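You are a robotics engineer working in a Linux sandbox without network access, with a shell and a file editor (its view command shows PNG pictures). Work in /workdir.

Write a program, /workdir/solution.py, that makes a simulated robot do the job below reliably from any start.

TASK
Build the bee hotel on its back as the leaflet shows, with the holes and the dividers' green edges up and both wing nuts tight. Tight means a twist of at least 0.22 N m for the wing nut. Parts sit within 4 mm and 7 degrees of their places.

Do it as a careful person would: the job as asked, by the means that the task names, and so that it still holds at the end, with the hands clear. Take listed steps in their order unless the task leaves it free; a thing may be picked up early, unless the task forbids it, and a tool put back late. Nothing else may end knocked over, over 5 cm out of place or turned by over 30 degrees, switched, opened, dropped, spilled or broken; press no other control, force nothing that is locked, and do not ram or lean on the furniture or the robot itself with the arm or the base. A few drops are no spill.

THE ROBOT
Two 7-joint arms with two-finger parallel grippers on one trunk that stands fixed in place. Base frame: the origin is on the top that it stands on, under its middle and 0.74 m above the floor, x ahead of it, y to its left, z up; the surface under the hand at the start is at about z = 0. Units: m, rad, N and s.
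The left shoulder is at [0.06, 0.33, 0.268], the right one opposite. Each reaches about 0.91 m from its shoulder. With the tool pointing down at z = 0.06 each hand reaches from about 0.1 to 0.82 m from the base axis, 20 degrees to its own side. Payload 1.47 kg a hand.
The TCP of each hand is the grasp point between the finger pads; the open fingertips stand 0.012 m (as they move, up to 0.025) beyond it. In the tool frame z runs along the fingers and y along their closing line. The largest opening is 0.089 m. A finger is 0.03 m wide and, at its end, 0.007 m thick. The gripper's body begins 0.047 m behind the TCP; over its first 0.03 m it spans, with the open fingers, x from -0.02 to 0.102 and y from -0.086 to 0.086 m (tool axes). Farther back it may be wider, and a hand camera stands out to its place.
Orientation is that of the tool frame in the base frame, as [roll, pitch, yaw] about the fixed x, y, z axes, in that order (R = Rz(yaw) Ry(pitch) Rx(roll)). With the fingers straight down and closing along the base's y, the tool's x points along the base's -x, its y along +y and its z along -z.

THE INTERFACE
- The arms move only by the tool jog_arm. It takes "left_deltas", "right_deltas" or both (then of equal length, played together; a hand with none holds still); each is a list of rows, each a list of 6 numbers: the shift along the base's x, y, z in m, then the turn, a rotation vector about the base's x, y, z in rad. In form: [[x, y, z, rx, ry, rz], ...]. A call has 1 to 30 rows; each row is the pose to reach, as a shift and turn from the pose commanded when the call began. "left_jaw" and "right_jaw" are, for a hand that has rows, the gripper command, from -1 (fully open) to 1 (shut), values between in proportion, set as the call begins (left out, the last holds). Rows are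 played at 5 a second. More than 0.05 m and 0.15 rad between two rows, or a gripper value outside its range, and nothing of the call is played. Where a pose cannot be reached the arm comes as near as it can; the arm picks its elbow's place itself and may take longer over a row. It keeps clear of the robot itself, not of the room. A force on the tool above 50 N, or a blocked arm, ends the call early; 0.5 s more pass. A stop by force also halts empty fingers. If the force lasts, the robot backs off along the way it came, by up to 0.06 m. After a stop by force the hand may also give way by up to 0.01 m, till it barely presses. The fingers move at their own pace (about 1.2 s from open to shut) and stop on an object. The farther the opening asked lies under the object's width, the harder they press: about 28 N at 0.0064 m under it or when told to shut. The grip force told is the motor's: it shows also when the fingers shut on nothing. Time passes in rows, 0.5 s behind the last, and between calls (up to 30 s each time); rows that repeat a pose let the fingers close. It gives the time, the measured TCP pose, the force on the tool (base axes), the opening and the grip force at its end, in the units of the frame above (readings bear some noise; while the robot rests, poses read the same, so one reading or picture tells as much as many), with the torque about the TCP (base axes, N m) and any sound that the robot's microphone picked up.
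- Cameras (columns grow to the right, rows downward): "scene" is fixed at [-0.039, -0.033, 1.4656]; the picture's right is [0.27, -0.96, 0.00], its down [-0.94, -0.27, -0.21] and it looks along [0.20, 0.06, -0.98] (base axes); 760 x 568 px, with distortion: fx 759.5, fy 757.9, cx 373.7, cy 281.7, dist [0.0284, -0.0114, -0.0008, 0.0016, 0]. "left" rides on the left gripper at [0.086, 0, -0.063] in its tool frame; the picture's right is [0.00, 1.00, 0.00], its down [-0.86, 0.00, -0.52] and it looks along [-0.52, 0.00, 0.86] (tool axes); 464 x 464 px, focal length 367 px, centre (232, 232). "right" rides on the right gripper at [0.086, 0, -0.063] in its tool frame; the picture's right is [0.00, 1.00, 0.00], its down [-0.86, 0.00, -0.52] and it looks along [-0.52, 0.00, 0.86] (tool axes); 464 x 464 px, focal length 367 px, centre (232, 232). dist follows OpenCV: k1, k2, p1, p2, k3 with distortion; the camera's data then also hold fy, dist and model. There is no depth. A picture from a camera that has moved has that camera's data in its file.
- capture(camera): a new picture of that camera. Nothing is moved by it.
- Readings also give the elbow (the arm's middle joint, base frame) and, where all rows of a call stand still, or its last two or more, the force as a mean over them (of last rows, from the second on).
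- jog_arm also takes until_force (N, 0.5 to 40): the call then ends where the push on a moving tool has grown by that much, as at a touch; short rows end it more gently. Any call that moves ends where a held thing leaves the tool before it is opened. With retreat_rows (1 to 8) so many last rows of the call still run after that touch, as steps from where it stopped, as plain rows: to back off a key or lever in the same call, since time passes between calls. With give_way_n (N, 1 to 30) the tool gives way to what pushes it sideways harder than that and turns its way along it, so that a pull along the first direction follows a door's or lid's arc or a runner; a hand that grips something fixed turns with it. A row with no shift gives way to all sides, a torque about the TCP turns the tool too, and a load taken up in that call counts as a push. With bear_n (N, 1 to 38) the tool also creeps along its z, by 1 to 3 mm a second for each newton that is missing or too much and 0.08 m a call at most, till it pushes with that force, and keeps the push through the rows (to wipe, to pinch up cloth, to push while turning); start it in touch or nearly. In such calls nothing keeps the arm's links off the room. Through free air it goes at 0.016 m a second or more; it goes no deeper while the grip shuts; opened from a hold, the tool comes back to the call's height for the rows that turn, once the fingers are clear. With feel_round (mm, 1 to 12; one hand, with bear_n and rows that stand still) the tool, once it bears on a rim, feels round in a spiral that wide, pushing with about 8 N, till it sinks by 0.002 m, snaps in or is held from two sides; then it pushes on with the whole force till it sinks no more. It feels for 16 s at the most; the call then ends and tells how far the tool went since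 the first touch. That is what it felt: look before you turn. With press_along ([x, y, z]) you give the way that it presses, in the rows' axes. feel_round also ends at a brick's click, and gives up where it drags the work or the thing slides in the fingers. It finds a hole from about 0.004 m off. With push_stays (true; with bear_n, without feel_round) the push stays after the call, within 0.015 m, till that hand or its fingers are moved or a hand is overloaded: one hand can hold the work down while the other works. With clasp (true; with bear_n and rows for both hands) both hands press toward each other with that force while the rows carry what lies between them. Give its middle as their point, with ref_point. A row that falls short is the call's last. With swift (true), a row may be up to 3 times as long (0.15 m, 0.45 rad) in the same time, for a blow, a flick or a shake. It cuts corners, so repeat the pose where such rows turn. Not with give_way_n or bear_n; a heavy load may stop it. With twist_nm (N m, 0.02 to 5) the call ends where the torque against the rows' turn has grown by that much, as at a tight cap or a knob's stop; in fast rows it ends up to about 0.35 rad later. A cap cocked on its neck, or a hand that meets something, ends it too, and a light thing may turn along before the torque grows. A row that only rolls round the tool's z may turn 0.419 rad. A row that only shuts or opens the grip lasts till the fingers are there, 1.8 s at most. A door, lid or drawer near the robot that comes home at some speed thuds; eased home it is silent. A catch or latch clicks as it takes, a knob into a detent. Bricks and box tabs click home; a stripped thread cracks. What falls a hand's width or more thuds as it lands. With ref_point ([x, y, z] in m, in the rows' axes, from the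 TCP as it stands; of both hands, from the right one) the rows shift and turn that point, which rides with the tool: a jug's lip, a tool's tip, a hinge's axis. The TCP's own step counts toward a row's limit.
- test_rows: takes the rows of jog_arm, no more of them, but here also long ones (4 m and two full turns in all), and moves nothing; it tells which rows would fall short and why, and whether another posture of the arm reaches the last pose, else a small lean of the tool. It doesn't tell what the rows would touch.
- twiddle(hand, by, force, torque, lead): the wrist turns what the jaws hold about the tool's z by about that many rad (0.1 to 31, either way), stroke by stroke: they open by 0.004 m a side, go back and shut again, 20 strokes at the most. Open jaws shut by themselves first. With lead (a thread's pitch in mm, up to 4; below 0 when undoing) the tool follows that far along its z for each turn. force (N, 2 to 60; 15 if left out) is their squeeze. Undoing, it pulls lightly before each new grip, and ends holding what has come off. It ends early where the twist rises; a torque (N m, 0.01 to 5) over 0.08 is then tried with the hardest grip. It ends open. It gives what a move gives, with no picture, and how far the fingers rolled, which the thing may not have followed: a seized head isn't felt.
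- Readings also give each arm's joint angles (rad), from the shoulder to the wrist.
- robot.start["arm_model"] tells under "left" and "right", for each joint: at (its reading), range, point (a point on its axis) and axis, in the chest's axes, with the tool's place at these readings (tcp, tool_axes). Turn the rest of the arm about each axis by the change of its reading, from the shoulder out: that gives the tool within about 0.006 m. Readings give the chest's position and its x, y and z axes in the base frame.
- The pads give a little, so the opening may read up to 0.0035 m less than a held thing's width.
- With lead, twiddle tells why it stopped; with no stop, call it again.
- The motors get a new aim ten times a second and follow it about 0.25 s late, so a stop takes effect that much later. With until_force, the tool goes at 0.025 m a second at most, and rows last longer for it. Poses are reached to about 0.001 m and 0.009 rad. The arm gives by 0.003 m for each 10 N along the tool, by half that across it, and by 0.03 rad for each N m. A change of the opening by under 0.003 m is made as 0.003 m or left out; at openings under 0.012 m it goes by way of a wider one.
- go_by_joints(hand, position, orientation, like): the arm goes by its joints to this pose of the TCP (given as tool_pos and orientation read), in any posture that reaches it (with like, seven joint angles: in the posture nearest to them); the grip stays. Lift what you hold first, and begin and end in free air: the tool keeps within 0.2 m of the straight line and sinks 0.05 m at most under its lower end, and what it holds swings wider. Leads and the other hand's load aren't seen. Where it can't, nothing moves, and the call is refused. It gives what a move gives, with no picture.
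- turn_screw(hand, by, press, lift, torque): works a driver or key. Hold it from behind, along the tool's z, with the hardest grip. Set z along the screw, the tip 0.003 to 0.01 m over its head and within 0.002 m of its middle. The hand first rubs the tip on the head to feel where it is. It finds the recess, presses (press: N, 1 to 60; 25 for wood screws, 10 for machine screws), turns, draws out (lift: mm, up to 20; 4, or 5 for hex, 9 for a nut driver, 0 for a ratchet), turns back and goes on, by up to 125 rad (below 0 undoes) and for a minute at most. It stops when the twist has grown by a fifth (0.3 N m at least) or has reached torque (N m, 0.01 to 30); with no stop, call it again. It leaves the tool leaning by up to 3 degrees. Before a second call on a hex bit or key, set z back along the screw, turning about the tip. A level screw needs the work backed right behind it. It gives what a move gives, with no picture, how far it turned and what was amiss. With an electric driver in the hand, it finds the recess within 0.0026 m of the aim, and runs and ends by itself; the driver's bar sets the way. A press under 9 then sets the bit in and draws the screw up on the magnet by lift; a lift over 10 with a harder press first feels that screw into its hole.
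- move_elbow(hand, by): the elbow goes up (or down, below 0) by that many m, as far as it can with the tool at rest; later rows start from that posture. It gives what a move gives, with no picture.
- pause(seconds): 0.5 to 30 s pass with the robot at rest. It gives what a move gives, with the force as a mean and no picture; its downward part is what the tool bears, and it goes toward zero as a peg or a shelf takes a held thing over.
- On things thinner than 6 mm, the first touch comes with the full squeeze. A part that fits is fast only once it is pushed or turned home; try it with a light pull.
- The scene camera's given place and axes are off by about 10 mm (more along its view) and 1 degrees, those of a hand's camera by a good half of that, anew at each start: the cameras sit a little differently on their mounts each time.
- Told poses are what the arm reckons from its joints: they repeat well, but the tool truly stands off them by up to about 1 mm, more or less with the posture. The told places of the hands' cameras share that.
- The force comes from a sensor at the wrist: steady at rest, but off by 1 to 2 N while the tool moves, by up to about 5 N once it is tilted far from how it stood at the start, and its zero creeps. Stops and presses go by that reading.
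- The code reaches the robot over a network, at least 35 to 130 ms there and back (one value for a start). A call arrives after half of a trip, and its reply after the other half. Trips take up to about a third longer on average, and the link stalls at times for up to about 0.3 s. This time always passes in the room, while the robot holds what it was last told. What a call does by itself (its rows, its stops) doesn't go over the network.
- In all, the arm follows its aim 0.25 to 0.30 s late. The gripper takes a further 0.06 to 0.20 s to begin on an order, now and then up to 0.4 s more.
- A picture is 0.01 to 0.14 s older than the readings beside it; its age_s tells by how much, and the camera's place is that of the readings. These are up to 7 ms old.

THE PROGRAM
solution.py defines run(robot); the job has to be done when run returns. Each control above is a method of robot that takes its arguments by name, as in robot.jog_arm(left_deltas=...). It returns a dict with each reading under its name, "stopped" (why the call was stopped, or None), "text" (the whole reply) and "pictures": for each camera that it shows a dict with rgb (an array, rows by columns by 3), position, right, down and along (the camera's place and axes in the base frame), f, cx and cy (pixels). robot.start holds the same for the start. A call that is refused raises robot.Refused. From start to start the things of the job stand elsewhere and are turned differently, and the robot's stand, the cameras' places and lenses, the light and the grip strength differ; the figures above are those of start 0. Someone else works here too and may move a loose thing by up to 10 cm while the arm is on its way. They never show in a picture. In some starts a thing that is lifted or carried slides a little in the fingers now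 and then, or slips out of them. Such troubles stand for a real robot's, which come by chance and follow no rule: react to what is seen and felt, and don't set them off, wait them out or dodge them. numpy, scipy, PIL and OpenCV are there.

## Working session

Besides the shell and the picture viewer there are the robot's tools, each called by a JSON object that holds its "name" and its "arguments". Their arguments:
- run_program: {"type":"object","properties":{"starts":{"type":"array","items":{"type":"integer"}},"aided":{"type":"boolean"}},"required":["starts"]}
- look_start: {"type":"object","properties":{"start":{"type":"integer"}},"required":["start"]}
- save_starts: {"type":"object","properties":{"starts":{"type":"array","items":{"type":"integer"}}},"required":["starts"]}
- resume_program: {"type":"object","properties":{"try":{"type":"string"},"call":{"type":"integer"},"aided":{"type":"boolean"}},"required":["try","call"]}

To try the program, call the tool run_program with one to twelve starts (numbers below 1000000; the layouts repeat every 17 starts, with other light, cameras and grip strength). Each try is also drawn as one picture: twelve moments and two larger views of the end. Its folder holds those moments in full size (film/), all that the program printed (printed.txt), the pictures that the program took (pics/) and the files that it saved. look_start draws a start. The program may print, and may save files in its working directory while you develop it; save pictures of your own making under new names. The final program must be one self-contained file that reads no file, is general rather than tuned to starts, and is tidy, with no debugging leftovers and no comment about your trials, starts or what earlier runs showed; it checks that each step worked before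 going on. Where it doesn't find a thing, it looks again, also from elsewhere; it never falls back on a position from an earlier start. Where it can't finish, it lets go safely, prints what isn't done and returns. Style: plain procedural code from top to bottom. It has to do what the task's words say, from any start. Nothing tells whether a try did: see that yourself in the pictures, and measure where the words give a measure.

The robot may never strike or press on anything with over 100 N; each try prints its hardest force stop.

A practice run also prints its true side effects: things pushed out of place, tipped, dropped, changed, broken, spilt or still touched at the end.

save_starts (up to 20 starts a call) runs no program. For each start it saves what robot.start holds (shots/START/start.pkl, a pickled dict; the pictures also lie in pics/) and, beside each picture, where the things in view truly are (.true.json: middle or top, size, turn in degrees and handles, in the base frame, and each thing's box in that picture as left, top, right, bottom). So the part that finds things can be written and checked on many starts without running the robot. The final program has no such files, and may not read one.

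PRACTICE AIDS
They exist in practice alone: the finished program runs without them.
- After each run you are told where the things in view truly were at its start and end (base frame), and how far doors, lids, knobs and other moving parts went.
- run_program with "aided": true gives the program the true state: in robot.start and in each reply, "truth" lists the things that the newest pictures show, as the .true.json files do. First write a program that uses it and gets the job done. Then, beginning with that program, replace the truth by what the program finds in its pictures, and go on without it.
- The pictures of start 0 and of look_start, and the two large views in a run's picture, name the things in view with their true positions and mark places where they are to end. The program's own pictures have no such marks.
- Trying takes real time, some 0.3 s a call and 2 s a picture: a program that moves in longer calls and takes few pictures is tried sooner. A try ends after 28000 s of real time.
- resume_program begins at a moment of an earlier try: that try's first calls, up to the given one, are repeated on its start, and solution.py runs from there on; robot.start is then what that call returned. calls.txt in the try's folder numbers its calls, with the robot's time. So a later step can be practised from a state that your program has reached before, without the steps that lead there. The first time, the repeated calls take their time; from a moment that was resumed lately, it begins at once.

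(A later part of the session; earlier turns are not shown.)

```bash
cd /workdir; cat src/25_find.py src/30_motion.py
```

```text
# ---------------------------------------------------------------- finding things

def table_colour(view):
    """The colour of the bare table, which is darker than all that stands on it."""
    grid = np.stack(np.meshgrid(np.arange(0.05, 0.7, 0.008), np.arange(-0.58, 0.58, 0.008), [0.0]), -1).reshape(-1, 3)
    grid = grid[in_sight(view, grid)]
    if len(grid) < 50:
        return np.median(view['image'], (0, 1)) + 1
    colours = sample(view['image'], project(view, grid)[None])[0]
    order = np.argsort(colours.sum(1))
    return np.median(colours[order[len(order) // 10:len(order) * 4 // 10]], 0) + 1


def channel(view, name):
    """A picture of how red, green, light, papery, metallic or like wood each pixel is."""
    if 'balanced' not in view:
        table = table_colour(view)
        cast = state['cast'].get(view['hand'], table / table.mean())
        view['balanced'] = (view['image'] / cast / table.mean()).astype(np.float32)
    red, green, blue = cv2.split(view['balanced'])
    light = (red + green + blue) / 3
    redness, yellowness = (red - green) / (red + green + 0.3), (green - blue) / (green + blue + 0.3)
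    colourless = np.clip((0.16 - np.hypot(redness, yellowness)) / 0.07, 0, 1)
    if name == 'red':
        return np.clip((redness - 0.5 * yellowness - 0.07) / 0.08, 0, 1)
    if name == 'green':
        return np.clip((-redness - 0.03) / 0.06, 0, 1)
    if name == 'paper':
        return np.clip((light - 1.7) / 0.4, 0, 1) * colourless
    if name == 'metal':
        return np.clip((light - 1.25) / 0.6, 0, 1) * colourless
    if name == 'wood':
        return np.clip(np.maximum((redness + yellowness - 0.06) / 0.07, (light - 1.6) / 0.5), 0, 1)
    return light / 2


def edge_view(view, name, pose):
    """The picture in which this kind's edges show best. For dividers it is green against all else; the soft, dim
    edges of a fallen insert need more contrast and a coarser grain."""
    if name in DIVIDERS:
        balanced = view['image'] / state['cast'][view['hand']]
        return dict(view, image=np.repeat(balanced[..., 1:2] - balanced[..., :1], 3, 2).astype(np.float32))
    if name in FALLEN_INSERTS:
        image = np.dstack([100 * np.log(channel(view, 'light') + 0.1), 40 * channel(view, 'wood')])
        size = int(len(image) * min(1, norm((camera_of(view) - pose)[:3, 3]) / 0.4))
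        scale = size / len(image)
        return dict(view, image=cv2.resize(image, (size, size), interpolation=cv2.INTER_AREA),
                    focal=view['focal'] * scale, centre=(view['centre'] + 0.5) * scale - 0.5)
    return view


def templates(kind):
    """The kind's pattern at each turn: (yaw, mask, values with a mean of zero and a length of one)."""
    if 'templates' not in kind:
        kind['templates'] = []
        half = int(max(norm(p) for p in kind['pattern'][0][0]) / kind['pixel']) + 1
        size = 2 * half + 1
        for yaw in np.arange(kind['turns']) * kind['period'] / kind['turns']:
            fine = np.zeros((4 * size, 4 * size, 2), np.float32)
            for outline, value in kind['pattern']:
                corners = np.array(outline) @ flat(0, 0, yaw)[:2, :2].T / kind['pixel']
                cv2.fillPoly(fine, [np.rint(((corners + half) * 4 + 1.5) * 16).astype(np.int32)], (1, value), shift=4)
            cover, values = cv2.split(cv2.resize(fine, (size, size), interpolation=cv2.INTER_AREA))
            mask = (cover > 0.9).astype(np.float32)
            values = cv2.GaussianBlur(values, (0, 0), 0.7) / (cv2.GaussianBlur(cover, (0, 0), 0.7) + 1e-6)
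            values = (values - np.average(values, weights=mask)) * mask
            kind['templates'].append((yaw, mask, values / np.linalg.norm(values)))
    return kind['templates']


def matches(view, name, near, reach, foot):
    """Poses at which the picture looks like this kind of thing from above, as (score, pose), the best first."""
    kind = KINDS[name]
    level, pixel = foot + kind['level'], kind['pixel'] * MM
    blur = max(0.3, 0.4 * pixel * view['focal'] / (camera_of(view)[2, 3] - level))
    picture = cv2.GaussianBlur(channel(view, kind['channel']), (0, 0), blur)
    margin = len(templates(kind)[0][1]) * pixel / 2
    centre, extent = ((0.38, 0), (0.42, 0.68)) if near is None else (near[:2], reach + margin)
    spots = on_level(view, np.argwhere(picture[::2, ::2] > 0.7)[:, ::-1] * 2, level)[:, :2]
    spots = spots[np.all(np.abs(spots - centre) < extent, 1)]
    if len(spots) < 6:
        return []
    xs, ys = (np.arange(low - margin, high + margin, pixel) for low, high in zip(spots.min(0), spots.max(0)))
    grid = np.stack(np.meshgrid(xs, ys, [level]), -1)[:, :, 0]
    coarse = grid[::4, ::4]
    seen = in_sight(view, coarse.reshape(-1, 3)).reshape(coarse.shape[:2]).astype(np.float32)
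    plan = (sample(picture, project(view, grid)) * cv2.resize(seen, grid.shape[1::-1])).astype(np.float32)

    def correlate(a, b):
        return cv2.filter2D(a, -1, b, borderType=cv2.BORDER_CONSTANT)

    best, yaws = np.full(plan.shape, -1.0), np.zeros(plan.shape)
    for yaw, mask, values in templates(kind):
        if yaw == 0 or len(kind['pattern'][0][0]) == 4:
            spread = correlate(plan * plan, mask) - correlate(plan, mask) ** 2 / mask.sum()
            spread = np.sqrt(np.maximum(spread, 0) + mask.sum() * 0.07 ** 2)
        score = correlate(plan, values) / spread
        yaws[score > best] = yaw
        best = np.maximum(best, score)
    if near is not None:
        best[np.linalg.norm(grid[..., :2] - centre, axis=2) > reach] = -1
    found = []
    while best.max() > kind['least'][0] and len(found) < 14:
        at = np.unravel_index(best.argmax(), best.shape)
        found.append((float(best[at]), flat(*grid[at][:2], yaws[at], foot)))
        best[np.linalg.norm(grid - grid[at], axis=2) < 0.028] = -1
    return found


def things(*names):
    return [thing for thing in state['things'] if thing['kind'] in names]


def bulk_of(some):
    return [solid for thing in some for solid in placed(KINDS[thing['kind']]['bulk'], thing['pose'])]


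def forget(thing):
    state['things'] = [other for other in state['things'] if other is not thing]


def locate(view, name, pose, reach, step, blockers=()):
    """The upright pose near this one that fits the picture best, and the share of edges that fit."""
    view, shape = edge_view(view, name, pose), KINDS[name]['shape']
    pose = search_pose(view, shape, pose, {0: (reach, step), 1: (reach, step), 5: (0.075, 0.015)}, blockers)
    return fit_pose(view, shape, pose, (0, 1, 5), blockers)


def recognise(view, name, near=None, reach=0.13, foot=None):
    """Things of this kind in the picture, as (share of edges, kind, pose): by their pattern and then by their edges."""
    kind, found = KINDS[name], []
    larger = {'case', 'leaflet', 'guard', 'long divider'} - {name} if foot is None and name != 'case' else ()
    screens = bulk_of(things(*larger))
    if name in NUTS + FALLEN_INSERTS:
        screens += state['rack'] + bulk_of(things('short divider', *INSERTS, *(FALLEN_INSERTS if name in NUTS else ())))
    for score, pose in matches(view, name, near, reach, kind['foot'] if foot is None else foot):
        if hidden(camera_of(view)[:3, 3], apply(pose, [(0, 0, kind['level'] - 3 * MM)]), screens)[0]:
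            continue
        if name in DIVIDERS and state['rack'] and clearance([pose], np.zeros((1, 3)), state['rack']) > 0:
            pose = at_height(pose, 0)
        step, count = kind['pixel'] * MM / 2, int(kind['period'] / kind['turns'] / 0.3)
        pose, share = max((locate(view, name, pose @ flat(0, 0, 0.15 * i), 8 * step, step, screens)
                           for i in range(-count, count + 1)), key=lambda result: result[1])
        log('     seen', name, score, share, pose[:2, 3], yaw_of(pose))  #DEV
        if share > kind['least'][1] and all(norm((pose - other)[:2, 3]) > 0.02 for _, _, other in found):
            found.append((share, name, pose))
    return found


def nearest_turn(pose, like, period):
    """The same place, turned by whole periods to be nearest to a known pose."""
    turn = yaw_of(inverse(pose) @ like)
    return pose @ flat(0, 0, turn - wrap(turn, period))


def note(view, names, near=None, reach=0.13):
    """Enter what the picture shows in the list of loose things. Returns the things that were seen."""
    seen = []
    found = [match for name in names for match in recognise(view, name, near, reach)]
    for _, name, pose in sorted(found, key=lambda match: -match[0] - 0.04 * (match[1] == 'lying nut') - (match[1] in INSERTS)):
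        same = [thing for thing in things(*next((family for family in FAMILIES if name in family), [name]))
                if name in ('case', 'guard', 'long divider') or norm((thing['pose'] - pose)[:2, 3]) < 0.025]
        if not same:
            same = [{'kind': name, 'pose': pose}]
            state['things'] += same
        if not any(thing is same[0] for thing in seen):
            same[0].update(kind=name, pose=nearest_turn(pose, same[0]['pose'], KINDS[name]['period']))
            seen.append(same[0])
    return seen


def note_leaflet(views):
    """The leaflet leans away from the robot; take the lower edge above which most paper is seen."""
    sheet = np.array([(x, 0.587 * s, 0.81 * s) for x in np.linspace(-0.2, 0.2, 21) for s in np.linspace(0.02, 0.3, 10)])
    beside = np.array([(x, 0.587 * s, 0.81 * s) for x in (-0.24, -0.23, 0.23, 0.24) for s in np.linspace(0.02, 0.3, 20)])
    papers = [channel(view, 'paper') for view in views]

    def paper_at(points):
        values = [sample(paper, project(view, points)[None])[0][in_sight(view, points)] for view, paper in zip(views, papers)]
        return np.concatenate(values + [[0]]).mean()

    poses = [pose for view in views for _, pose in matches(view, 'leaflet', np.array([0.55, 0]), 0.35, 0)
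             if abs(wrap(yaw_of(pose) + PI / 2)) < 0.6]
    scores = [paper_at(apply(pose, sheet)) - paper_at(apply(pose, beside)) for pose in poses]
    log('   leaflet', max(scores + [0]))  #DEV
    if poses and max(scores) > 0.2:
        state['things'] = [thing for thing in state['things'] if thing['kind'] != 'leaflet']
        state['things'].append({'kind': 'leaflet', 'pose': poses[int(np.argmax(scores))]})


# ---------------------------------------------------------------- moving

def call(name, **arguments):
    state['calls'] = state.get('calls', 0) + 1  #DEV
    try:
        reply = getattr(state['robot'], name)(**arguments)
    except state['robot'].Refused as refusal:
        log('   refused', name, str(refusal)[:150])  #DEV
        raise Refusal(str(refusal))
    if 'left_tool_pos' in reply:
        state['reading'] = reply
    if reply.get('truth'):  #DEV
        state['truth'] = reply['truth']  #DEV
    if reply.get('stopped'):  #DEV
        log('   stop:', reply['stopped'][:110])  #DEV
    return reply


def measured(hand):
    pose = rigid(state['reading'][hand + '_tool_pos'])
    pose[:3, :3] = Rotation.from_euler('xyz', state['reading'][hand + '_orientation']).as_matrix()
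    return pose


def opening(hand):
    return state['reading'][hand + '_width']


def force(hand):
    return np.array(state['reading'][hand + '_contact_force'])


def jaw_for(width):
    return float(np.clip(1 - 2 * width / FULL_OPENING, -1, 1))


def rows_for(hand, poses):
    """Absolute poses as rows: shifts and turns from the commanded pose."""
    start = state['aim'][hand]
    rows, before = [], np.zeros(3)
    for pose in poses:
        turn = turn_of(pose @ inverse(start))
        if norm(turn) > 1e-6:
            other = turn * (1 - 2 * PI / norm(turn))
            turn = min((turn, other), key=lambda t: norm(t - before))
        before = turn
        rows.append([float(v) for v in np.r_[pose[:3, 3] - start[:3, 3], turn]])
    return rows


def play(hand, poses, width=None, **options):
    """Run through the poses. Returns why the arm stopped, or None where it got to the end."""
    while poses:
        turns = np.cumsum([norm(turn_of(b @ inverse(a)))
                           for a, b in zip([state['aim'][hand]] + poses[:29], poses[:30])])
        count = max(1, int(np.sum(turns < 3.2)))
        part, poses = poses[:count], poses[count:]
        arguments = dict(options, **{hand + '_deltas': rows_for(hand, part)})
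        if width is not None:
            arguments[hand + '_jaw'] = jaw_for(width)
        stopped = call('jog_arm', **arguments)['stopped']
        miss = inverse(part[-1]) @ measured(hand)
        if not stopped and (norm(miss[:3, 3]) > 0.012 or norm(turn_of(miss)) > 0.06):
            stopped = 'fell short'
            log('   fell short', miss[:3, 3], turn_of(miss), state['reading'][hand + '_joint angles'])  #DEV
        if stopped or 'bear_n' in options or 'give_way_n' in options:
            state['aim'][hand] = measured(hand)
        else:
            state['aim'][hand] = part[-1]
        if stopped:
            return stopped
    return None


def line(start, end, step=0.04, turn_step=0.13):
    shift, turn = end[:3, 3] - start[:3, 3], turn_of(end @ inverse(start))
    count = int(max(1, np.ceil(norm(shift) / step), np.ceil(norm(turn) / turn_step)))
    poses = []
    for share in np.arange(1, count + 1) / count:
        pose = rigid(turn=turn * share) @ start
        pose[:3, 3] = start[:3, 3] + shift * share
        poses.append(pose)
    return poses


def move(hand, end, step=0.03, rest=1, **options):
    return play(hand, line(state['aim'][hand], end, step) + [end] * rest, **options)


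def set_opening(hand, width):
    """Open or shut the fingers where they are, and wait till they have stopped."""
    for _ in range(3):
        before = opening(hand)
        play(hand, [state['aim'][hand]], width=width)
        if abs(opening(hand) - before) < 0.5 * MM or abs(opening(hand) - width) < 1 * MM:
            break
    return opening(hand)


def wrist_roll(hand, pose):
    """How far the last joint stands from its middle at this pose, roughly."""
    lean, heading = lean_and_heading(pose)
    return wrap(heading - azimuth(hand, apply(pose, (0, 0, -0.247))))


def swing(hand, start, end, roll):
    """Poses from start to end that pass outside the arm's column and don't wind the wrist up."""
    (lean0, heading0), (lean1, heading1) = lean_and_heading(start), lean_and_heading(end)
    wrists = [apply(pose, (0, 0, -0.247)) for pose in (start, end)]
    wanted = wrist_roll(hand, end) - roll + azimuth(hand, wrists[1]) - azimuth(hand, wrists[0])
    turn = wanted + wrap(heading1 - heading0 - wanted)
    nearest = min(0.3, radius(hand, start[:3, 3]), radius(hand, end[:3, 3]))
    count = int(max(1, np.ceil(norm(end[:3, 3] - start[:3, 3]) / 0.04),
                    np.ceil(np.hypot(turn, norm(lean1 - lean0)) / 0.13)))
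    poses = [start]
    for share in np.arange(1, count + 1) / count:
        position = start[:3, 3] * (1 - share) + end[:3, 3] * share
        centre = SHOULDER[hand][:2]
        position[:2] = centre + (position[:2] - centre) * max(1, nearest / radius(hand, position))
        pose = rigid(position, lean0 * (1 - share) + lean1 * share) @ tool_pose((0, 0, 0), heading0 + turn * share)
        poses += line(poses[-1], pose, 0.048, 0.145)
    return poses[1:]


def present_roll(hand):
    joint = SIDE[hand] * state['reading'][hand + '_joint angles'][6]
    return joint + wrap(wrist_roll(hand, state['aim'][hand]) - joint)


def in_reach(hand, poses):
    """Ask the robot whether the arm can follow these poses from where it stands."""
    picked = sorted(set(np.linspace(0, len(poses) - 1, min(len(poses), 28)).round().astype(int)))
    rows = rows_for(hand, poses)
    try:
        reply = call('test_rows', **{hand + '_deltas': [rows[i] for i in picked]})
    except Refusal:
        return False
    if 'fall short' in reply['text']:  #DEV
        log('   test:', poses[-1][:3, 3], reply['text'][reply['text'].find('('):][:130])  #DEV
    return 'fall short' not in reply['text']


def by_joints(hand, pose):
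    """Go to a pose high in free air, in an easy posture."""
    like = [-SIDE[hand] * azimuth(hand, pose[:3, 3]), -0.2, 0, 1.9, 0, 1.4, SIDE[hand] * wrist_roll(hand, pose)]
    angles = Rotation.from_matrix(pose[:3, :3]).as_euler('xyz')
    try:
        stopped = call('go_by_joints', hand=hand, position=[float(v) for v in pose[:3, 3]],
                       orientation=[float(v) for v in angles], like=[float(v) for v in like])['stopped']
    except Refusal:
        return False
    state['aim'][hand] = measured(hand) if stopped else pose
    return not stopped
```

```bash
cd /workdir; cat src/40_plan.py src/50_parts.py
```

```text
# ---------------------------------------------------------------- keeping clear

def lattice(xs, ys, zs):
    return np.stack(np.meshgrid(xs, ys, zs), -1).reshape(-1, 3) * MM


def hand_points(width):
    """Points on the outside of the hand, in the tool's frame."""
    half, tip = width / 2 / MM, fingertip(width) / MM
    parts = [lattice(np.linspace(20, 102, 8), np.linspace(-28, 28, 5), [-47]), lattice([102], [-28, 0, 28], [-65, -85, -105]),
             lattice([-20, 20], np.linspace(-50, 50, 7), [-47]), lattice([-40, 40], [-55, 0, 55], [-77, -110, -150])]
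    for s in (1, -1):
        parts += [lattice(np.linspace(-15.5, 15.5, 4), [s * half, s * (half + 8)], [tip, tip - 11]),
                  lattice(np.linspace(-17.5, 17.5, 4), s * (half + np.array([10, 20])), [tip - 22]),
                  lattice(np.linspace(-17.5, 17.5, 4), [s * (half + 36)], np.linspace(tip - 34, -75, 5))]
    parts += [np.array([(x, y, z) for x, y in ring(r, 10)]) * MM for r, z in ((48, -190), (70, -240), (70, -290))]
    return np.vstack(parts)


def held_points(hand):
    held = state['held']
    return apply(held['grip'], KINDS[held['kind']]['hull']) if held and held['hand'] == hand else np.zeros((0, 3))


def obstacles(*left_out):
    posts = [prism(circle(0, 0, 62, 12), 0, 90), prism(circle(0, 0, 35, 8), 0, 900)]
    posts += [prism(circle(60, y, r, 12), 0, z) for y in (330, -330) for r, z in ((64, 15), (50, 300))]
    return posts + state['rack'] + bulk_of([t for t in state['things'] if not any(t is other for other in left_out)])


def clearance(poses, points, solids):
    """The least room between the solids and points that ride through these poses."""
    cloud = np.vstack([apply(pose, points) for pose in poses])
    return min(float((cloud @ planes[:, :3].T + planes[:, 3]).max(1).min()) for planes in solids)


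def backed_off(pose, distance):
    """Back along the fingers, or straight up where the hand lies nearly level."""
    return shifted(pose, -pose[:3, 2] * distance if pose[2, 2] < -0.8 else (0, 0, distance))


def within_reach(hand, pose):
    """The pose, moved clear of both arms' shoulders and near enough to keep the elbow bent."""
    for side in (OTHER[hand], hand):
        wrist = apply(pose, (0, 0, -0.247)) - SHOULDER[side]
        most = 0.065 + np.sqrt(0.63 ** 2 - wrist[2] ** 2) if side == hand else np.inf
        pose = shifted(pose, np.r_[wrist[:2], 0] * (np.clip(norm(wrist[:2]), 0.27, most) / norm(wrist[:2]) - 1))
    return pose


def ways_to(hand, goal, lowest):
    """Poses that lead to the goal: straight, then higher and higher, then with the hand turning at a free spot."""
    start, roll = state['aim'][hand], present_roll(hand)
    for height in [z for z in (0, 0.2, 0.27, 0.33) if z >= lowest]:
        first, last = [within_reach(hand, backed_off(pose, height - pose[2, 3])) if pose[2, 3] < height else pose
                       for pose in (start, goal)]
        yield [first] + swing(hand, first, last, roll) + [goal]
    rolls = np.clip([roll, wrist_roll(hand, last)], -2.8, 2.8)
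    for x, y in ((0.36, 0.1), (0.4, 0.3), (0.34, -0.1)):
        spot = (x, y * SIDE[hand], 0.33)
        before, after = [tool_pose(spot, azimuth(hand, spot) + turn) for turn in rolls]
        yield ([first] + swing(hand, first, before, roll) + swing(hand, before, after, rolls[0])
               + swing(hand, after, last, rolls[1]) + [goal])


def route(hand, goal, lowest=0):
    """A way to the goal on which the hand and its load touch nothing, or None."""
    start, solids = state['aim'][hand], obstacles()
    points = np.vstack([hand_points(opening(hand)), held_points(hand)])
    at_ends = min(clearance([start], points, solids), clearance([goal], points, solids))
    best, best_room = None, min(0.012, at_ends) - 2 * MM
    for way in ways_to(hand, goal, lowest):
        poses = [start]
        for pose in way:
            if not np.allclose(pose, poses[-1], atol=1e-6):
                poses += line(poses[-1], pose, 0.049, 0.148)
        room = clearance([start] + [pose for a, b in zip(poses, poses[1:]) for pose in line(a, b, 0.02)], points, solids)
        if room > best_room:
            best, best_room = poses[1:] + [goal], room + 2 * MM
        if room >= min(0.03, at_ends) - 2 * MM:
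            break
    return best


def awkwardness(hand, pose):
    """A rough measure of how hard this pose is for the arm."""
    wrist, roll = apply(pose, (0, 0, -0.247)), abs(wrist_roll(hand, pose))
    own, other = radius(hand, wrist), radius(OTHER[hand], wrist)
    return (25 * max(0, 0.235 - own) + 50 * max(0, 0.19 - min(own, other)) + 12 * max(0, own - 0.6)
            + 30 * max(0, own - 0.66) + 0.1 * roll ** 2 + 2 * max(0, roll - 2.3))


def parking(hand):
    return tool_pose((0.25, 0.70 * SIDE[hand], 0.33), 1.1 * SIDE[hand])


def park(hand):
    """Take the arm out of the other's way, beside the table."""
    spot = parking(hand)
    if norm((state['aim'][hand] - spot)[:3, 3]) > 0.03:
        rise(hand)
        poses = route(hand, spot)
        if not (poses and in_reach(hand, poses) and not play(hand, poses)) and not by_joints(hand, spot):
            raise Trouble('the %s arm cannot get out of the way' % hand)


def rise(hand):
    if state['aim'][hand][2, 3] < 0.25:
        move(hand, within_reach(hand, backed_off(state['aim'][hand], 0.27 - state['aim'][hand][2, 3])), rest=0)


def straighten(hand):
    """Bring the arm into an easy posture high over its own side of the table."""
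    ready = tool_pose((0.34, 0.25 * SIDE[hand], 0.36), 0)
    if norm((state['aim'][hand] - ready)[:3, 3]) > 0.01:
        rise(hand)
        if state['aim'][hand][0, 3] > 0.38 and radius(hand, state['aim'][hand][:3, 3]) > 0.38:
            move(hand, shifted(state['aim'][hand], (0.36 - state['aim'][hand][0, 3], 0, 0.04)), rest=0)
        by_joints(hand, ready)


def twisted(hand):
    joints = state['reading'][hand + '_joint angles']
    return max(abs(joints[0]), abs(joints[2]), abs(joints[4])) > 2.2


def go_to_best(options):
    """Options are (cost, hand, poses, anything). Goes to the first pose of the cheapest one whose poses can all be
    reached, and returns that option; None where there is none."""
    options = sorted(options, key=lambda option: option[0])[:14]
    for second_round in (False, True):
        for option in options:
            _, hand, stations, _ = option
            park(OTHER[hand])
            if second_round or twisted(hand) and not state['held']:
                log('   NOTE straighten', hand, second_round, state['reading'][hand + '_joint angles'])  #DEV
                straighten(hand)
            poses = route(hand, stations[0], 0.27 if second_round else 0)
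            onward = [pose for a, b in zip(stations, stations[1:]) for pose in line(a, b)]
            if poses is None:  #DEV
                log('   no route', hand, stations[0][:3, 3])  #DEV
            if poses and in_reach(hand, poses + onward):
                stopped = play(hand, poses)
                if not stopped:
                    return option
                check_hold()
    return None


def check_hold():
    held = state['held']
    if held and opening(held['hand']) < held['width'] - 4 * MM:
        state.update({'held': None, 'last seen': measured(held['hand'])[:3, 3]})
        raise Trouble('the %s has slipped out of the fingers' % held['kind'])


# ---------------------------------------------------------------- looking

def look(hand):
    reply = call('capture', camera=hand)
    view = make_view(reply['pictures'][hand], hand, measured(hand), opening(hand))
    pickle.dump(dict(P=reply['pictures'][hand], truth=reply.get('truth'), tool=measured(hand), width=opening(hand), hand=hand, mount=state['mount'], cast=state['cast'], things=state['things'], held=state['held'], done=state['done']), open('v%03d_%s.pkl' % (state['calls'], hand), 'wb'))  #DEV
    return view


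def facing(point, distance, heading, tilt):
    """The tool pose from which the camera looks at a point."""
    pose = tool_pose((0, 0, 0), heading, tilt)
    return shifted(pose, np.asarray(point) - apply(pose @ CAMERA, (0, 0, distance)))


def views_from(hand, poses):
    """Pictures from those of the poses that can be reached."""
    park(OTHER[hand])
    for pose in poses:
        way = route(hand, pose)
        if way and in_reach(hand, way) and not play(hand, way, width=FULL_OPENING):
            yield look(hand)


def survey_poses(hand, places):
    return [tool_pose((x, y * SIDE[hand], z), heading * SIDE[hand], tilt) for x, y, z, heading, tilt in places]


FIRST_LOOKS = [(0.36, 0.42, 0.38, 0.2, 0.15), (0.46, 0.36, 0.38, 0, 0.45), (0.45, 0.08, 0.38, -0.2, 0.45),
               (0.34, 0.12, 0.38, -0.3, 0.1)]
MORE_LOOKS = [(0.2, 0.02, 0.33, -1.4, 0.35), (0.3, 0.2, 0.3, -0.9, 0.2), (0.26, 0.5, 0.33, 0.9, 0.2),
              (0.45, 0.5, 0.35, 1.2, 0.4), (0.55, 0.36, 0.38, 0, 0.6), (0.42, 0.2, 0.35, 1.3, 0.3),
              (0.36, -0.05, 0.36, -2.2, 0.3)]


def note_all(views, names):
    for group in (['case'], ['guard', 'long divider'], ('short divider',) + INSERTS, FALLEN_INSERTS, NUTS):
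        for view in views:
            note(view, [name for name in group if name in names])


def check_camera(hand, guess):
    """Look at the case from all sides to find the camera's true place. Returns the case's pose."""
    middle = apply(guess, (0, 0.016, 0.073))
    poses = [facing(middle, distance, azimuth(hand, middle) + turn, tilt) for distance, turn, tilt in
             ((0.27, -2, 0), (0.26, -0.7, 0.5), (0.27, 0, 0), (0.38, 0.7, 0.1), (0.27, 2, 0))]
    return calibrate_camera(list(views_from(hand, poses[::-SIDE[hand]])), guess)


def take_stock():
    """Look over the table with both hands, check each camera on the case, and list what is there."""
    for hand in sorted(HANDS, key=lambda hand: -abs(measured(hand)[1, 3])):
        if not by_joints(hand, parking(hand)):
            park(hand)
    unchecked = list(HANDS)
    for places in (FIRST_LOOKS, MORE_LOOKS, FIRST_LOOKS + MORE_LOOKS):
        views = []
        for hand in ('right', 'left'):
            own = list(views_from(hand, survey_poses(hand, places)))
            if hand not in state['cast']:
                state['cast'][hand] = np.median([colour / colour.mean() for colour in map(table_colour, own)], 0)
            views += own
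        note_leaflet(views)
        found = [match for view in views for match in matches(view, 'case', None, 0, 0)]
        try:
            if not found:
                raise Trouble('the case is nowhere to be seen')
            state['things'] = things('leaflet') + [{'kind': 'case', 'pose': max(found, key=lambda match: match[0])[1]}]
            while unchecked:
                things('case')[0]['pose'] = check_camera(unchecked[0], things('case')[0]['pose'])
                unchecked.pop(0)
            break
        except Trouble as trouble:
            log('   trouble', trouble)  #DEV
            reason = trouble
    else:
        raise reason
    note_leaflet(views)
    note_all(views, ('guard', 'lying nut') + DIVIDERS + INSERTS)
    state['rack'] = [placed([box(-48, 48, -20, 20, -6, 18)], thing['pose'])[0] for thing in things(*DIVIDERS)]
    log('stock', [(t['kind'], np.round(t['pose'][:2, 3], 3).tolist()) for t in state['things']])  #DEV


def search_for(names, wanted):
    """Look for things of these kinds: where one was seen last till enough are known, and elsewhere till one is."""
    near, rounds = state['last seen'], []
    first = min(HANDS, key=lambda hand: abs(state['aim'][hand][1, 3] if near is None else near[1] - SHOULDER[hand][1]))
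    if near is not None:
        spot = (near[0], near[1], 0.04)
        rounds = [(wanted, first, [facing(spot, 0.36, azimuth(first, spot) + turn, tilt)
                                   for turn, tilt in ((0, 0.3), (1.5, 0.1), (-1.5, 0.1))])]
    rounds += [(1, hand, survey_poses(hand, places)) for places in (FIRST_LOOKS, MORE_LOOKS) for hand in (first, OTHER[first])]
    for enough, hand, poses in rounds:
        for pose in poses:
            if len(things(*names)) < enough:
                note_all(list(views_from(hand, [pose])), names + (INSERTS if names[0] in INSERTS else ()))
    state['last seen'] = None
    if not things(*names):
        raise Lost('no %s is to be seen' % names[0])


# ---------------------------------------------------------------- picking up

def grip_at(point, heading, tilt, width):
    """The tool pose that has the middle of the fingertips at this point once they are shut to this width."""
    return tool_pose(np.array(point) * MM, heading, tilt) @ rigid((0, 0, -fingertip(width)))


def grips_for(name):
    """The width of the part between the fingers, the opening to come with, and (cost, tool pose in its frame)."""
    if name in DIVIDERS:
        ways = ((0, 0.55, 22, 52), (0.5, 0.7, 19, 53), (1.5, 0, 28, 47), (2.5, -0.3, 28, 47))
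        return 6 * MM, 20 * MM, [
            (cost, grip_at(((-offset if name == 'short divider' else 8) * np.cos(heading), 0, z), heading, tilt, 6 * MM))
            for heading in (0, PI) for cost, tilt, offset, z in ways]
    if name == 'guard':
        return 20 * MM, 38 * MM, [(0, grip_at((25 * np.cos(heading), 0, 7.5), heading, 0, 20 * MM)) for heading in (0, PI)]
    if name in INSERTS + UPTURNED_INSERTS:
        headings = np.arange(0, 2 * PI - 0.01, PI / 2 if 'block' in name else PI / 6)
        tilts = (0, -0.2, -0.35, -0.5, 0.2, 0.35) if name in INSERTS else (0, -0.2, -0.35, 0.2)
        return 47 * MM, 62 * MM, [(cost + 2 * abs(tilt), grip_at((0, 0, z), heading, tilt, 47 * MM))
                                  for heading in headings for tilt in tilts for cost, z in ((0, 40), (2, 47))]
    if name in LYING_INSERTS:
        return 47 * MM, 62 * MM, [(cost + 2 * heading, grip_at((0, 0, 8 + 15 * abs(tilt)), heading, tilt, 47 * MM))
                                  for heading in (0, PI) for cost, tilt in ((0, -0.15), (0.3, -0.3), (0.3, 0), (2, 0.2))]
    if name == 'standing nut':
        return 38 * MM, 52 * MM, [(0, grip_at((0, 0, 2), heading, 0, 38 * MM)) for heading in (PI / 2, -PI / 2)]
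    ways = ((0, 0, -10), (0.4, -0.15, -6), (0.8, -0.3, -3), (1.5, -0.45, 1), (0.6, 0.15, -10), (1.5, 0.3, -10), (3, 0.5, -10))
    if name != 'lying nut':
        ways = ((0, -0.15, -4), (0.5, -0.3, 2), (1.5, 0, -10), (3, 0.3, -13), (4, 0.5, -13))
    return 38 * MM, 52 * MM, [
        (cost + 4 * abs(skew), grip_at((0, y, 0.8 + 15 * abs(np.sin(tilt))), skew - PI / 2, tilt, 38 * MM))
        for skew in (0, 0.17, -0.17) for cost, tilt, y in ways]


def screened(thing, pose):
    """Whether something else stands between the hand's camera at this pose and the thing."""
    top = apply(thing['pose'], [(0, 0, KINDS[thing['kind']]['level'])])
    return hidden((pose @ CAMERA)[:3, 3], top, obstacles(thing))[0]


def crowding(room):
    return 0.15 * max(0, 12 * MM - room) / MM


def grasp_options(thing, place):
    """Each free grip for each hand, with a cost that also looks ahead to the thing's place in the case."""
    _, gap, grips = grips_for(thing['kind'])
    options, solids, points = [], obstacles(thing), hand_points(gap)
    goal = (case_pose() @ place)[:3, 3]
    ahead = {hand: 0.4 * (abs(state['aim'][hand][1, 3]) > 0.65) + 10 * max(0, 0.28 - radius(hand, goal))
             + awkwardness(hand, tool_pose(goal, azimuth(hand, goal))) for hand in HANDS}
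    for cost, grip in grips:
        pose = thing['pose'] @ grip
        hover = backed_off(pose, 0.085)
        room = clearance(line(hover, pose, 0.012), points, solids)
        if thing['kind'] in DIVIDERS or room > 1 * MM:
            cost += sum(weight * screened(thing, backed_off(pose, back)) for weight, back in ((0.5, 0), (1, 0.032), (5, 0.085)))
            for hand in HANDS:
                failures = sum(hand == other and norm((tried - pose)[:3]) < 0.3 for other, tried in state['tried'])
                total = cost + crowding(room) + awkwardness(hand, pose) + ahead[hand] + 0.5 * failures
                options.append((total, hand, [hover, pose], grip))
    return options


def case_pose():
    return things('case')[0]['pose']


def descend(hand, end, steps, limit):
    """Go straight to the end pose till something is touched. steps: (till this far from the end, row length)."""
    start, poses = state['aim'][hand], []
    total = norm((end - start)[:3, 3])
    for left, step in steps:
        if left < total:
            stop = shifted(end, (start - end)[:3, 3] * left / total)
            poses += line(poses[-1] if poses else start, stop, step)
    return play(hand, poses + [end], until_force=limit)


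def find_holes(thing, view):
    """Turn a lying insert's pose so that its holes are toward x, going by the end that is in view."""
    side = apply(inverse(thing['pose']), camera_of(view)[:3, 3])[0]
    face = apply(thing['pose'], lattice([32.5 * np.sign(side)], np.arange(-14, 15), np.arange(12, 36)))
    if abs(side) > 0.065 and in_sight(view, face, obstacles(thing)).all():
        dark, light = np.percentile(sample(channel(view, 'light'), project(view, face)[None]), (8, 85))
        log('   holes?', side, dark, light, dark / light)  #DEV
        thing['holes found'] = True
        if (dark < 0.6 * light) != (side > 0):
            thing['pose'] = thing['pose'] @ flat(0, 0, PI)


def look_for(thing, view):
    """Follow a thing in a new picture. Returns how it has moved; where it isn't seen, it is struck off the list."""
    name, before = thing['kind'], thing['pose']
    names = INSERTS if name in INSERTS else next(names for names in ATTITUDES.values() if name in names)
    if not any(thing is seen for seen in note(view, names, before[:3, 3])):
        thing['pose'], share = locate(view, name, before, 5 * MM, MM)
        log('   NOTE not recognised, share there', share)  #DEV
        if share < max(0.5, KINDS[name]['least'][1] - 0.2):
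            forget(thing)
            raise Trouble('the %s is not where it was' % name)
    if thing['kind'] != name:
        raise Trouble('the %s does not stand as it did' % name)
    if name in LYING_INSERTS and 'holes found' not in thing:
        find_holes(thing, view)
    return inverse(before) @ thing['pose']


def pick_up(thing, place):
    """Grip the thing and lift it a little. Returns the hand that holds it."""
    name = thing['kind']
    width, gap, _ = grips_for(name)
    state['last seen'] = thing['pose'][:3, 3]
    for _ in range(4):
        option = go_to_best(grasp_options(thing, place))
        if option is None:
            raise Trouble('the %s cannot be reached' % name)
        _, hand, _, grip = option
        log('pick', name, hand, 'cost', option[0], 'at', thing['pose'][:2, 3], 'lean', norm(lean_and_heading(grip)[0]))  #DEV
        if opening(hand) < gap:
            set_opening(hand, FULL_OPENING)
        change = look_for(thing, look(hand))
        if norm(change[:3, 3]) < 0.012 and abs(yaw_of(change)) < 0.15:
            break
    else:
        raise Trouble('the %s does not keep its place' % name)
    state['tried'].append((hand, thing['pose'] @ grip))
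    for distance in (0.032, 0):
        pose = backed_off(thing['pose'] @ grip, distance)
        if distance:
            move(hand, pose, step=0.015, width=gap, rest=2)
            set_opening(hand, gap)
        elif descend(hand, pose, [(0, 0.003)], 5):
            raise Trouble('the fingers met something on their way to the %s' % name)
        if screened(thing, pose):
            continue
        now, share = locate(look(hand), name, thing['pose'], 3 * MM, 0.6 * MM, bulk_of(things('case')))
        log('   near', distance, share, (inverse(thing['pose']) @ now)[:2, 3] / MM, yaw_of(inverse(thing['pose']) @ now), true_miss(name, now))  #DEV
        if share < 0.35:
            raise Trouble('the %s is not between the fingers' % name)
        if distance:
            thing['pose'] = now
    held_width = set_opening(hand, 0)
    log('   width', held_width, 'force', force(hand))  #DEV
    if not -4.5 * MM < held_width - width < 2.5 * MM:
        raise Trouble('the grip on the %s is not as it should be' % name)
    forget(thing)
    state['held'] = {'kind': name, 'grip': inverse(grip), 'width': held_width, 'hand': hand}
    lifted = shifted(state['aim'][hand], (0, 0, 0.03))
    play(hand, line(state['aim'][hand], lifted, 0.008) + line(lifted, backed_off(lifted, 0.05), 0.02))
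    check_hold()
    return hand


def measure_grip(view):
    """Find how the held part now sits in the fingers: it can slide along the pads and pivot between them.
    The camera hardly sees a nut's depth, so that is left as it was."""
    held = state['held']
    name, pads = held['kind'], rigid((0, 0, fingertip(held['width']) - 7 * MM))
    start = view['tool'] @ pads
    shape = moved_shape(KINDS[name]['shape'], inverse(pads) @ held['grip'])
    slides = (0, 1, 5) if name == 'standing nut' else (0, 1, 2, 5)
    pose, share = start, 0
    for axes, reach, margin in ((slides, 0, 0), (slides, 22, 0.03), (slides + (4,), 0, 0.07), (slides + (4,), 12, 0.12)):
        if share + margin < 1:
            ranges = {axis: (reach * MM, MM) if axis < 3 else (0.4, 0.02) for axis in (0, 2, 4) if axis in axes}
            guess = search_pose(view, shape, start, ranges) if reach else start
            other, other_share = fit_pose(view, shape, guess, axes, spans=(6, 4, 3, 2, 2))
            if other_share > share + margin:
                pose, share = other, other_share
    change = inverse(start) @ pose
    pose = pose @ inverse(pads) @ held['grip']
    log('   in hand', share, np.round(change[:3, 3] / MM, 1), np.degrees(turn_of(change)).round(1), 'width', view['width'], true_miss(name, pose))  #DEV
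    if share < 0.45:
        raise Trouble('the %s does not sit in the fingers as it should' % name)
    held['grip'] = inverse(view['tool']) @ pose
    return pose


def check_divider_grip(view):
    """A held divider is seen edge-on, where a slide and a pivot look alike. Either shifts its near end in the
    picture; then it has to be gripped anew."""
    held = state['held']
    name, start = held['kind'], view['tool'] @ held['grip']
    view, shape = edge_view(view, name, start), KINDS[name]['shape']
    along = shape['points'][:, 0] * np.sign(held['grip'][0, 0])
    near = along > along.max() - 0.04
    end = dict(shape, points=shape['points'][near], tangents=shape['tangents'][near])
    pose, _ = fit_pose(view, end, start, (1, 5), spans=(4, 3))
    pose, share = fit_pose(view, end, search_pose(view, end, pose, {0: (0.014, 0.5 * MM)}), (0, 1, 5))
    shift = (inverse(start) @ pose)[0, 3]
    log('   in hand', share, np.round((inverse(start) @ pose)[:3, 3] / MM, 1), np.degrees(turn_of(inverse(start) @ pose)).round(1), 'width', view['width'], true_miss(name, pose))  #DEV
    if abs(shift) > (1.4 + 0.3 * len(state['mishaps'])) * MM or share < 0.45:
        raise Trouble('the %s has slid in the fingers' % name)
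    held['grip'] = inverse(view['tool']) @ pose
    return pose


def true_miss(name, pose):  #DEV
    key = 'wing nut' if name in NUTS else name.split()[-1] if name in FALLEN_INSERTS else {'case': 'hotel case'}.get(name, name)  #DEV
    mid = apply(pose, {'case': (0, 0.031, 0.0525)}.get(name, (0, 0, KINDS[name]['height'] / 2)))  #DEV
    ts = [t for t in state.get('truth') or [] if key in t['name']]  #DEV
    if not ts: return ''  #DEV
    t = min(ts, key=lambda t: norm(t['centre'] - mid))  #DEV
    return 'TRUE %s yaw %.1f tilt %s' % (np.round((t['centre'] - mid) / MM, 1), np.degrees(wrap(np.radians(t['yaw']) - yaw_of(pose), KINDS[name]['period'])), t['tilt'])  #DEV
```

```bash
cd /workdir; cat src/52_table.py src/55_case.py
```

```text
# ---------------------------------------------------------------- setting down and standing up

def let_go(hand):
    set_opening(hand, state['held']['width'] + 0.014)
    state['held'] = None
    start = state['aim'][hand]
    clear = backed_off(start, 0.03)
    play(hand, line(start, clear, 0.012))
    move(hand, backed_off(clear, 0.055), width=FULL_OPENING, rest=3)


def table_spots(hand):
    return [np.array([x, y * SIDE[hand], 0]) for x in np.arange(0.18, 0.57, 0.06) for y in np.arange(-0.14, 0.47, 0.06)]


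def set_down(hand):
    """Stand the held part on a free spot of the table, the way up it was, and let go."""
    held, options, solids = state['held'], [], obstacles()
    points = np.vstack([hand_points(held['width'] + 0.03), held_points(hand)])
    heading = lean_and_heading(inverse(held['grip']))[1]
    for spot in table_spots(hand):
        for turn in (0, 0.8, -0.8, 1.6, -1.6):
            home = rigid(spot, (0, 0, azimuth(hand, spot) + turn - heading))
            pose = home @ inverse(held['grip'])
            room = clearance([pose, shifted(pose, (0, 0, 0.03))], points, solids)
            if room > 5 * MM:
                cost = crowding(room - 0.015) + awkwardness(hand, pose) + 2 * norm((pose - state['aim'][hand])[:2, 3])
                options.append((cost, hand, [shifted(pose, (0, 0, 0.07)), pose], home))
    option = go_to_best(options)
    if option is None:
        raise Trouble('there is no free spot for the %s' % held['kind'])
    descend(hand, shifted(option[2][1], (0, 0, -8 * MM)), [(0.05, 0.005), (0, 0.002)], 4)
    log('   NOTE set down', option[3][:2, 3], (measured(hand) - option[2][1])[:3, 3] / MM, force(hand))  #DEV
    check_hold()
    let_go(hand)
    state['things'].append({'kind': held['kind'], 'pose': option[3]})


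def free_hands():
    """After a mishap: set down what is still held, and take the hands up and away."""
    try:
        check_hold()
        if state['held']:
            set_down(state['held']['hand'])
    except Trouble as trouble:
        print('Mishap:', trouble)
    if state['held']:
        hand = state['held']['hand']
        descend(hand, at_height(state['aim'][hand], 0.02), [(0, 0.003)], 4)
        let_go(hand)
    for hand in HANDS:
        if state['aim'][hand][2, 3] < 0.2:
            set_opening(hand, max(opening(hand), 0.006) + 0.014)
            move(hand, backed_off(state['aim'][hand], 0.05), step=0.015)
            rise(hand)


def tipping_options(hand, tilt, points):
    """Free spots at which the hand can tilt this far and set the held points on the table.
    It points across the arm there, where the wrist has room to bend."""
    options, solids = [], obstacles()
    outside = np.vstack([hand_points(0.07), held_points(hand)])
    for spot in table_spots(hand):
        for cost, turn in ((0, -1.4), (0.3, -1.9), (0.6, 1.4)):
            heading = azimuth(hand, spot) + SIDE[hand] * turn
            pose = tool_pose((0, 0, 0), heading, tilt)
            cloud = apply(pose, points)
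            pose = shifted(pose, spot - (*cloud[:, :2].mean(0), cloud[:, 2].min()))
            stations = [tool_pose(spot + (0, 0, 0.2), heading), shifted(pose, (0, 0, 0.08)), pose]
            cost += 3 * norm(spot - (0.45, 0.4 * SIDE[hand], 0)) + awkwardness(hand, pose) + awkwardness(hand, stations[0])
            if cost < 4:
                room = clearance([p for a, b in zip(stations, stations[1:]) for p in line(a, b)], outside, solids)
                if room > 5 * MM:
                    options.append((cost + crowding(room - 0.03), hand, stations, rigid(spot, (0, 0, heading))))
    return options


def tip_up(thing, name, place):
    """Take a fallen part, tip it till it can only settle with the side toward the camera up, and let go."""
    hand = pick_up(thing, place)
    in_hand = state['held']['grip'] @ RESTS[thing['kind']]
    upright = np.arctan2(in_hand[0, 2], -in_hand[2, 2]) % (2 * PI)
    if name in NUTS:
        tilt, corners = min(1.3, upright - 0.37), [(x, y, 0) for x, y in ring(8, 24)]
    else:
        tilt, corners = min(1.3, upright), [(x, y, z) for x, y in OUTLINES[name] for z in (0, 65)]
    option = go_to_best(tipping_options(hand, tilt, apply(in_hand, np.array(corners) * MM)))
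    if option is None:
        raise Trouble('there is no free spot to tip the %s up' % thing['kind'])
    above, over, pose = option[2]
    log('tip at', tilt, option[3][:2, 3], option[0], state['reading'][hand + '_joint angles'])  #DEV
    stopped = play(hand, line(above, over))
    log('   tilted', state['reading'][hand + '_joint angles'], state['reading'][hand + '_elbow'])  #DEV
    if not stopped:
        descend(hand, shifted(pose, (0, 0, -2 * MM)), [(0.025, 0.005), (0, MM)], 4)
    check_hold()
    if (measured(hand) - pose)[2, 3] > 0.025:
        raise Trouble('the hand cannot tip the %s up' % thing['kind'])
    log('   set down', (measured(hand) - pose)[:3, 3] / MM, force(hand))  #DEV
    set_opening(hand, state['held']['width'] + 0.023)
    state['held'] = None
    state['things'].append({'kind': 'lying ' + name if thing['kind'] in UPTURNED_INSERTS else name,
                            'pose': option[3] @ flat(0, 0, PI / 2 if name in NUTS else 0)})
    play(hand, line(state['aim'][hand], over, 0.02) + line(over, above))


def easiest(some, place):
    return min(some, key=lambda thing: min([option[0] for option in grasp_options(thing, place)] + [99]))


def fetch(name, places):
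    """Pick up a part of this kind, standing one up first where none stands. Returns the hand that holds it."""
    search_for(ATTITUDES[name], len(places))
    for _ in range(4):
        if things(name):
            return pick_up(easiest(things(name), places[0]), places[0])
        tip_up(easiest(things(*ATTITUDES[name]), places[0]), name, places[0])
    raise Trouble('the %s does not come to stand' % name)


# ---------------------------------------------------------------- putting into the case

TRIES = [(0, 0), (0, 0), (1.3, 0), (-1.3, 0), (0, 0), (0, 1), (0, -1), (2.6, 0), (-2.6, 0)]


def measure_case(view, blockers=(), reach=0.004):
    """Follow the case in a close view. Returns whether it was seen there."""
    shape = FILLED_CASE if state['done'] else EMPTY_CASE
    case = things('case')[0]
    blockers = list(blockers) + [solid for name, place in state['done']
                                 for solid in placed(KINDS[name]['bulk'], case['pose'] @ place)]
    pose, share = fit_pose(view, shape, case['pose'], (0, 1, 5), blockers)
    guess = search_pose(view, shape, case['pose'], {0: (reach, MM), 1: (reach, MM), 5: (5 * reach, 0.01)}, blockers)
    other, other_share = fit_pose(view, shape, guess, (0, 1, 5), blockers)
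    if other_share > share + 0.05:
        pose, share = other, other_share
    change = inverse(case['pose']) @ pose
    log('   case', share, change[:2, 3] / MM, np.degrees(yaw_of(change)), true_miss('case', pose))  #DEV
    if share > 0.5:
        case['pose'] = pose
    return share > 0.5


def find_case_again(hand):
    """Look for the case as a whole with this hand, which is empty."""
    middle = apply(case_pose(), (0, 0.016, 0.073))
    poses = [facing(middle, 0.38, azimuth(hand, middle) + turn, tilt) for turn, tilt in ((0, 0.3), (1.2, 0.1), (-1.2, 0.1))]
    for view in views_from(hand, poses):
        if note(view, ['case']):
            return
    raise Trouble('the case is not where it was')


def aim_at(hand, place, height):
    """Bring the held part this high above its place in the case, going by new pictures of both.
    Close above the case the guard hides it, so there the first picture has to do."""
    name = state['held']['kind']
    for attempt in range(3):
        check_hold()
        view = look(hand)
        part = check_divider_grip(view) if name in DIVIDERS else measure_grip(view)
        if not (attempt and name == 'guard' or measure_case(view, placed(KINDS[name]['bulk'], part), 0.008)):
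            return False
        goal = shifted(case_pose() @ place, (0, 0, height)) @ inverse(state['held']['grip'])
        goal = goal @ inverse(view['tool']) @ state['aim'][hand]
        change = inverse(state['aim'][hand]) @ goal
        move(hand, goal, step=0.012, rest=1)
        if norm(change[:3, 3]) < 0.012 and norm(turn_of(change)) < 0.03:
            break
    return True


def place_options(hand, places, entry):
    """Each way round of each place, with the cost of the hand's pose there."""
    held, options = state['held'], []
    period = KINDS[held['kind']]['period']
    tall = [solid for solid in FILLED_CASE['solids'] if solid[-2, 3] < -0.076]
    solids = obstacles(things('case')[0]) + placed(tall, case_pose())
    points = hand_points(held['width'] + 0.012)
    for place in places:
        for turn in np.arange(0, 2 * PI - 0.01, period):
            turned = place @ flat(0, 0, turn)
            pose = case_pose() @ turned @ inverse(held['grip'])
            if held['kind'] in INSERTS:
                pose = shifted(pose, (0, 0, RIM + 1.5 * MM - apply(pose, hand_points(held['width']))[:, 2].min()))
            hover = shifted(case_pose() @ turned, (0, 0, entry + 0.04)) @ inverse(held['grip'])
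            room = clearance(line(hover, pose, 0.012), points, solids)
            if room > 1 * MM:
                options.append((crowding(room) + awkwardness(hand, pose), hand, [hover, pose], (place, turned)))
    return options


def put_in(hand, places):
    """Lower the held part into one of these places and let go. Returns the place and whether it went all the way.
    A divider that sticks in its grooves is let go as well, since pulling it out would lift the case."""
    name = state['held']['kind']
    for _ in range(3):
        entry = (STUD_TOP - 6 * MM if name == 'guard' else RIM) - places[0][2, 3]
        option = go_to_best(place_options(hand, places, entry))
        if option is None:
            raise Trouble('the place of the %s cannot be reached' % name)
        place, turned = option[3]
        x, y = TRIES[state['misses'] % len(TRIES)]
        log('put', name, 'cost', option[0], place[:2, 3], x, y)  #DEV
        if not aim_at(hand, turned @ flat(x * MM, y * MM, 0), entry + 5 * MM):
            find_case_again(OTHER[hand])
            continue
        start = state['aim'][hand]
        depth = entry + 5 * MM
        if name in INSERTS:
            depth = apply(start, hand_points(opening(hand)))[:, 2].min() - RIM - 1.5 * MM
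        end = shifted(start, (0, 0, -depth - (0 if name in INSERTS else 1.5 * MM)))
        descend(hand, end, [(depth - 12 * MM, 1.5 * MM), (6 * MM, 4 * MM), (0, 1.5 * MM)], 5)
        short = measured(hand)[2, 3] - (start[2, 3] - depth)
        log('   down: short by', short / MM, 'force', force(hand))  #DEV
        check_hold()
        if short < (48 if name in DIVIDERS else 3.5) * MM:
            let_go(hand)
            return place, short < 2.5 * MM
        state['misses'] += 1
        move(hand, shifted(start, (0, 0, 0.01)), step=0.012)
    raise Trouble('the %s does not go into its place' % name)


def sits_in_place(view, name, place):
    pose, share = locate(view, name, case_pose() @ place, 4 * MM, 0.8 * MM)
    change = inverse(case_pose() @ place) @ pose
    log('   sits', name, share, change[:2, 3] / MM, np.degrees(yaw_of(change)), true_miss(name, pose))  #DEV
    return share > 0.5 and norm(change[:3, 3]) < 3.5 * MM


def press_home(hand, name, place):
    """Where there is a doubt, press lightly on the part with the shut fingers and feel its height."""
    tops = apply(case_pose() @ place, [(x, 0, KINDS[name]['height'] + fingertip(0))
                                       for x in ((0,) if name in INSERTS else (0.045, -0.045))])
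    options = []
    for turn in np.arange(4) * PI / 2:
        poses = [tool_pose(top, yaw_of(case_pose()) + turn) for top in tops]
        options.append((awkwardness(hand, poses[0]), hand, [shifted(poses[0], (0, 0, 0.08))] + poses, None))
    option = go_to_best(options)
    if option is None:
        raise Lost('the %s cannot be checked in its place' % name)
    set_opening(hand, 0)
    heights = []
    for pose in 3 * option[2][1:]:
        move(hand, at_height(pose, state['aim'][hand][2, 3]))
        descend(hand, shifted(pose, (0, 0, -8 * MM)), [(0.065, 0.01), (0, 0.002)], 8)
        heights.append((measured(hand) - pose)[2, 3])
        log('   NOTE pressed', heights[-1] / MM)  #DEV
        move(hand, shifted(pose, (0, 0, 0.06)))
        if len(heights) >= len(tops) and max(heights[-len(tops):]) < 3.5 * MM:
            break
    else:
        raise Lost('the %s is stuck above its place' % name)
    set_opening(hand, FULL_OPENING)
    if heights[-1] < -6 * MM:
        raise Trouble('the %s is not in its place' % name)


def fit_part(name, places):
    """Fetch a part of this kind, put it in one of the places and see that it sits there."""
    hand = fetch(name, places)
    place, home = put_in(hand, places)
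    view = look(hand)
    measure_case(view, placed(KINDS[name]['bulk'], case_pose() @ place))
    if not (sits_in_place(view, name, place) and home):
        press_home(hand, name, place)
    return place
```

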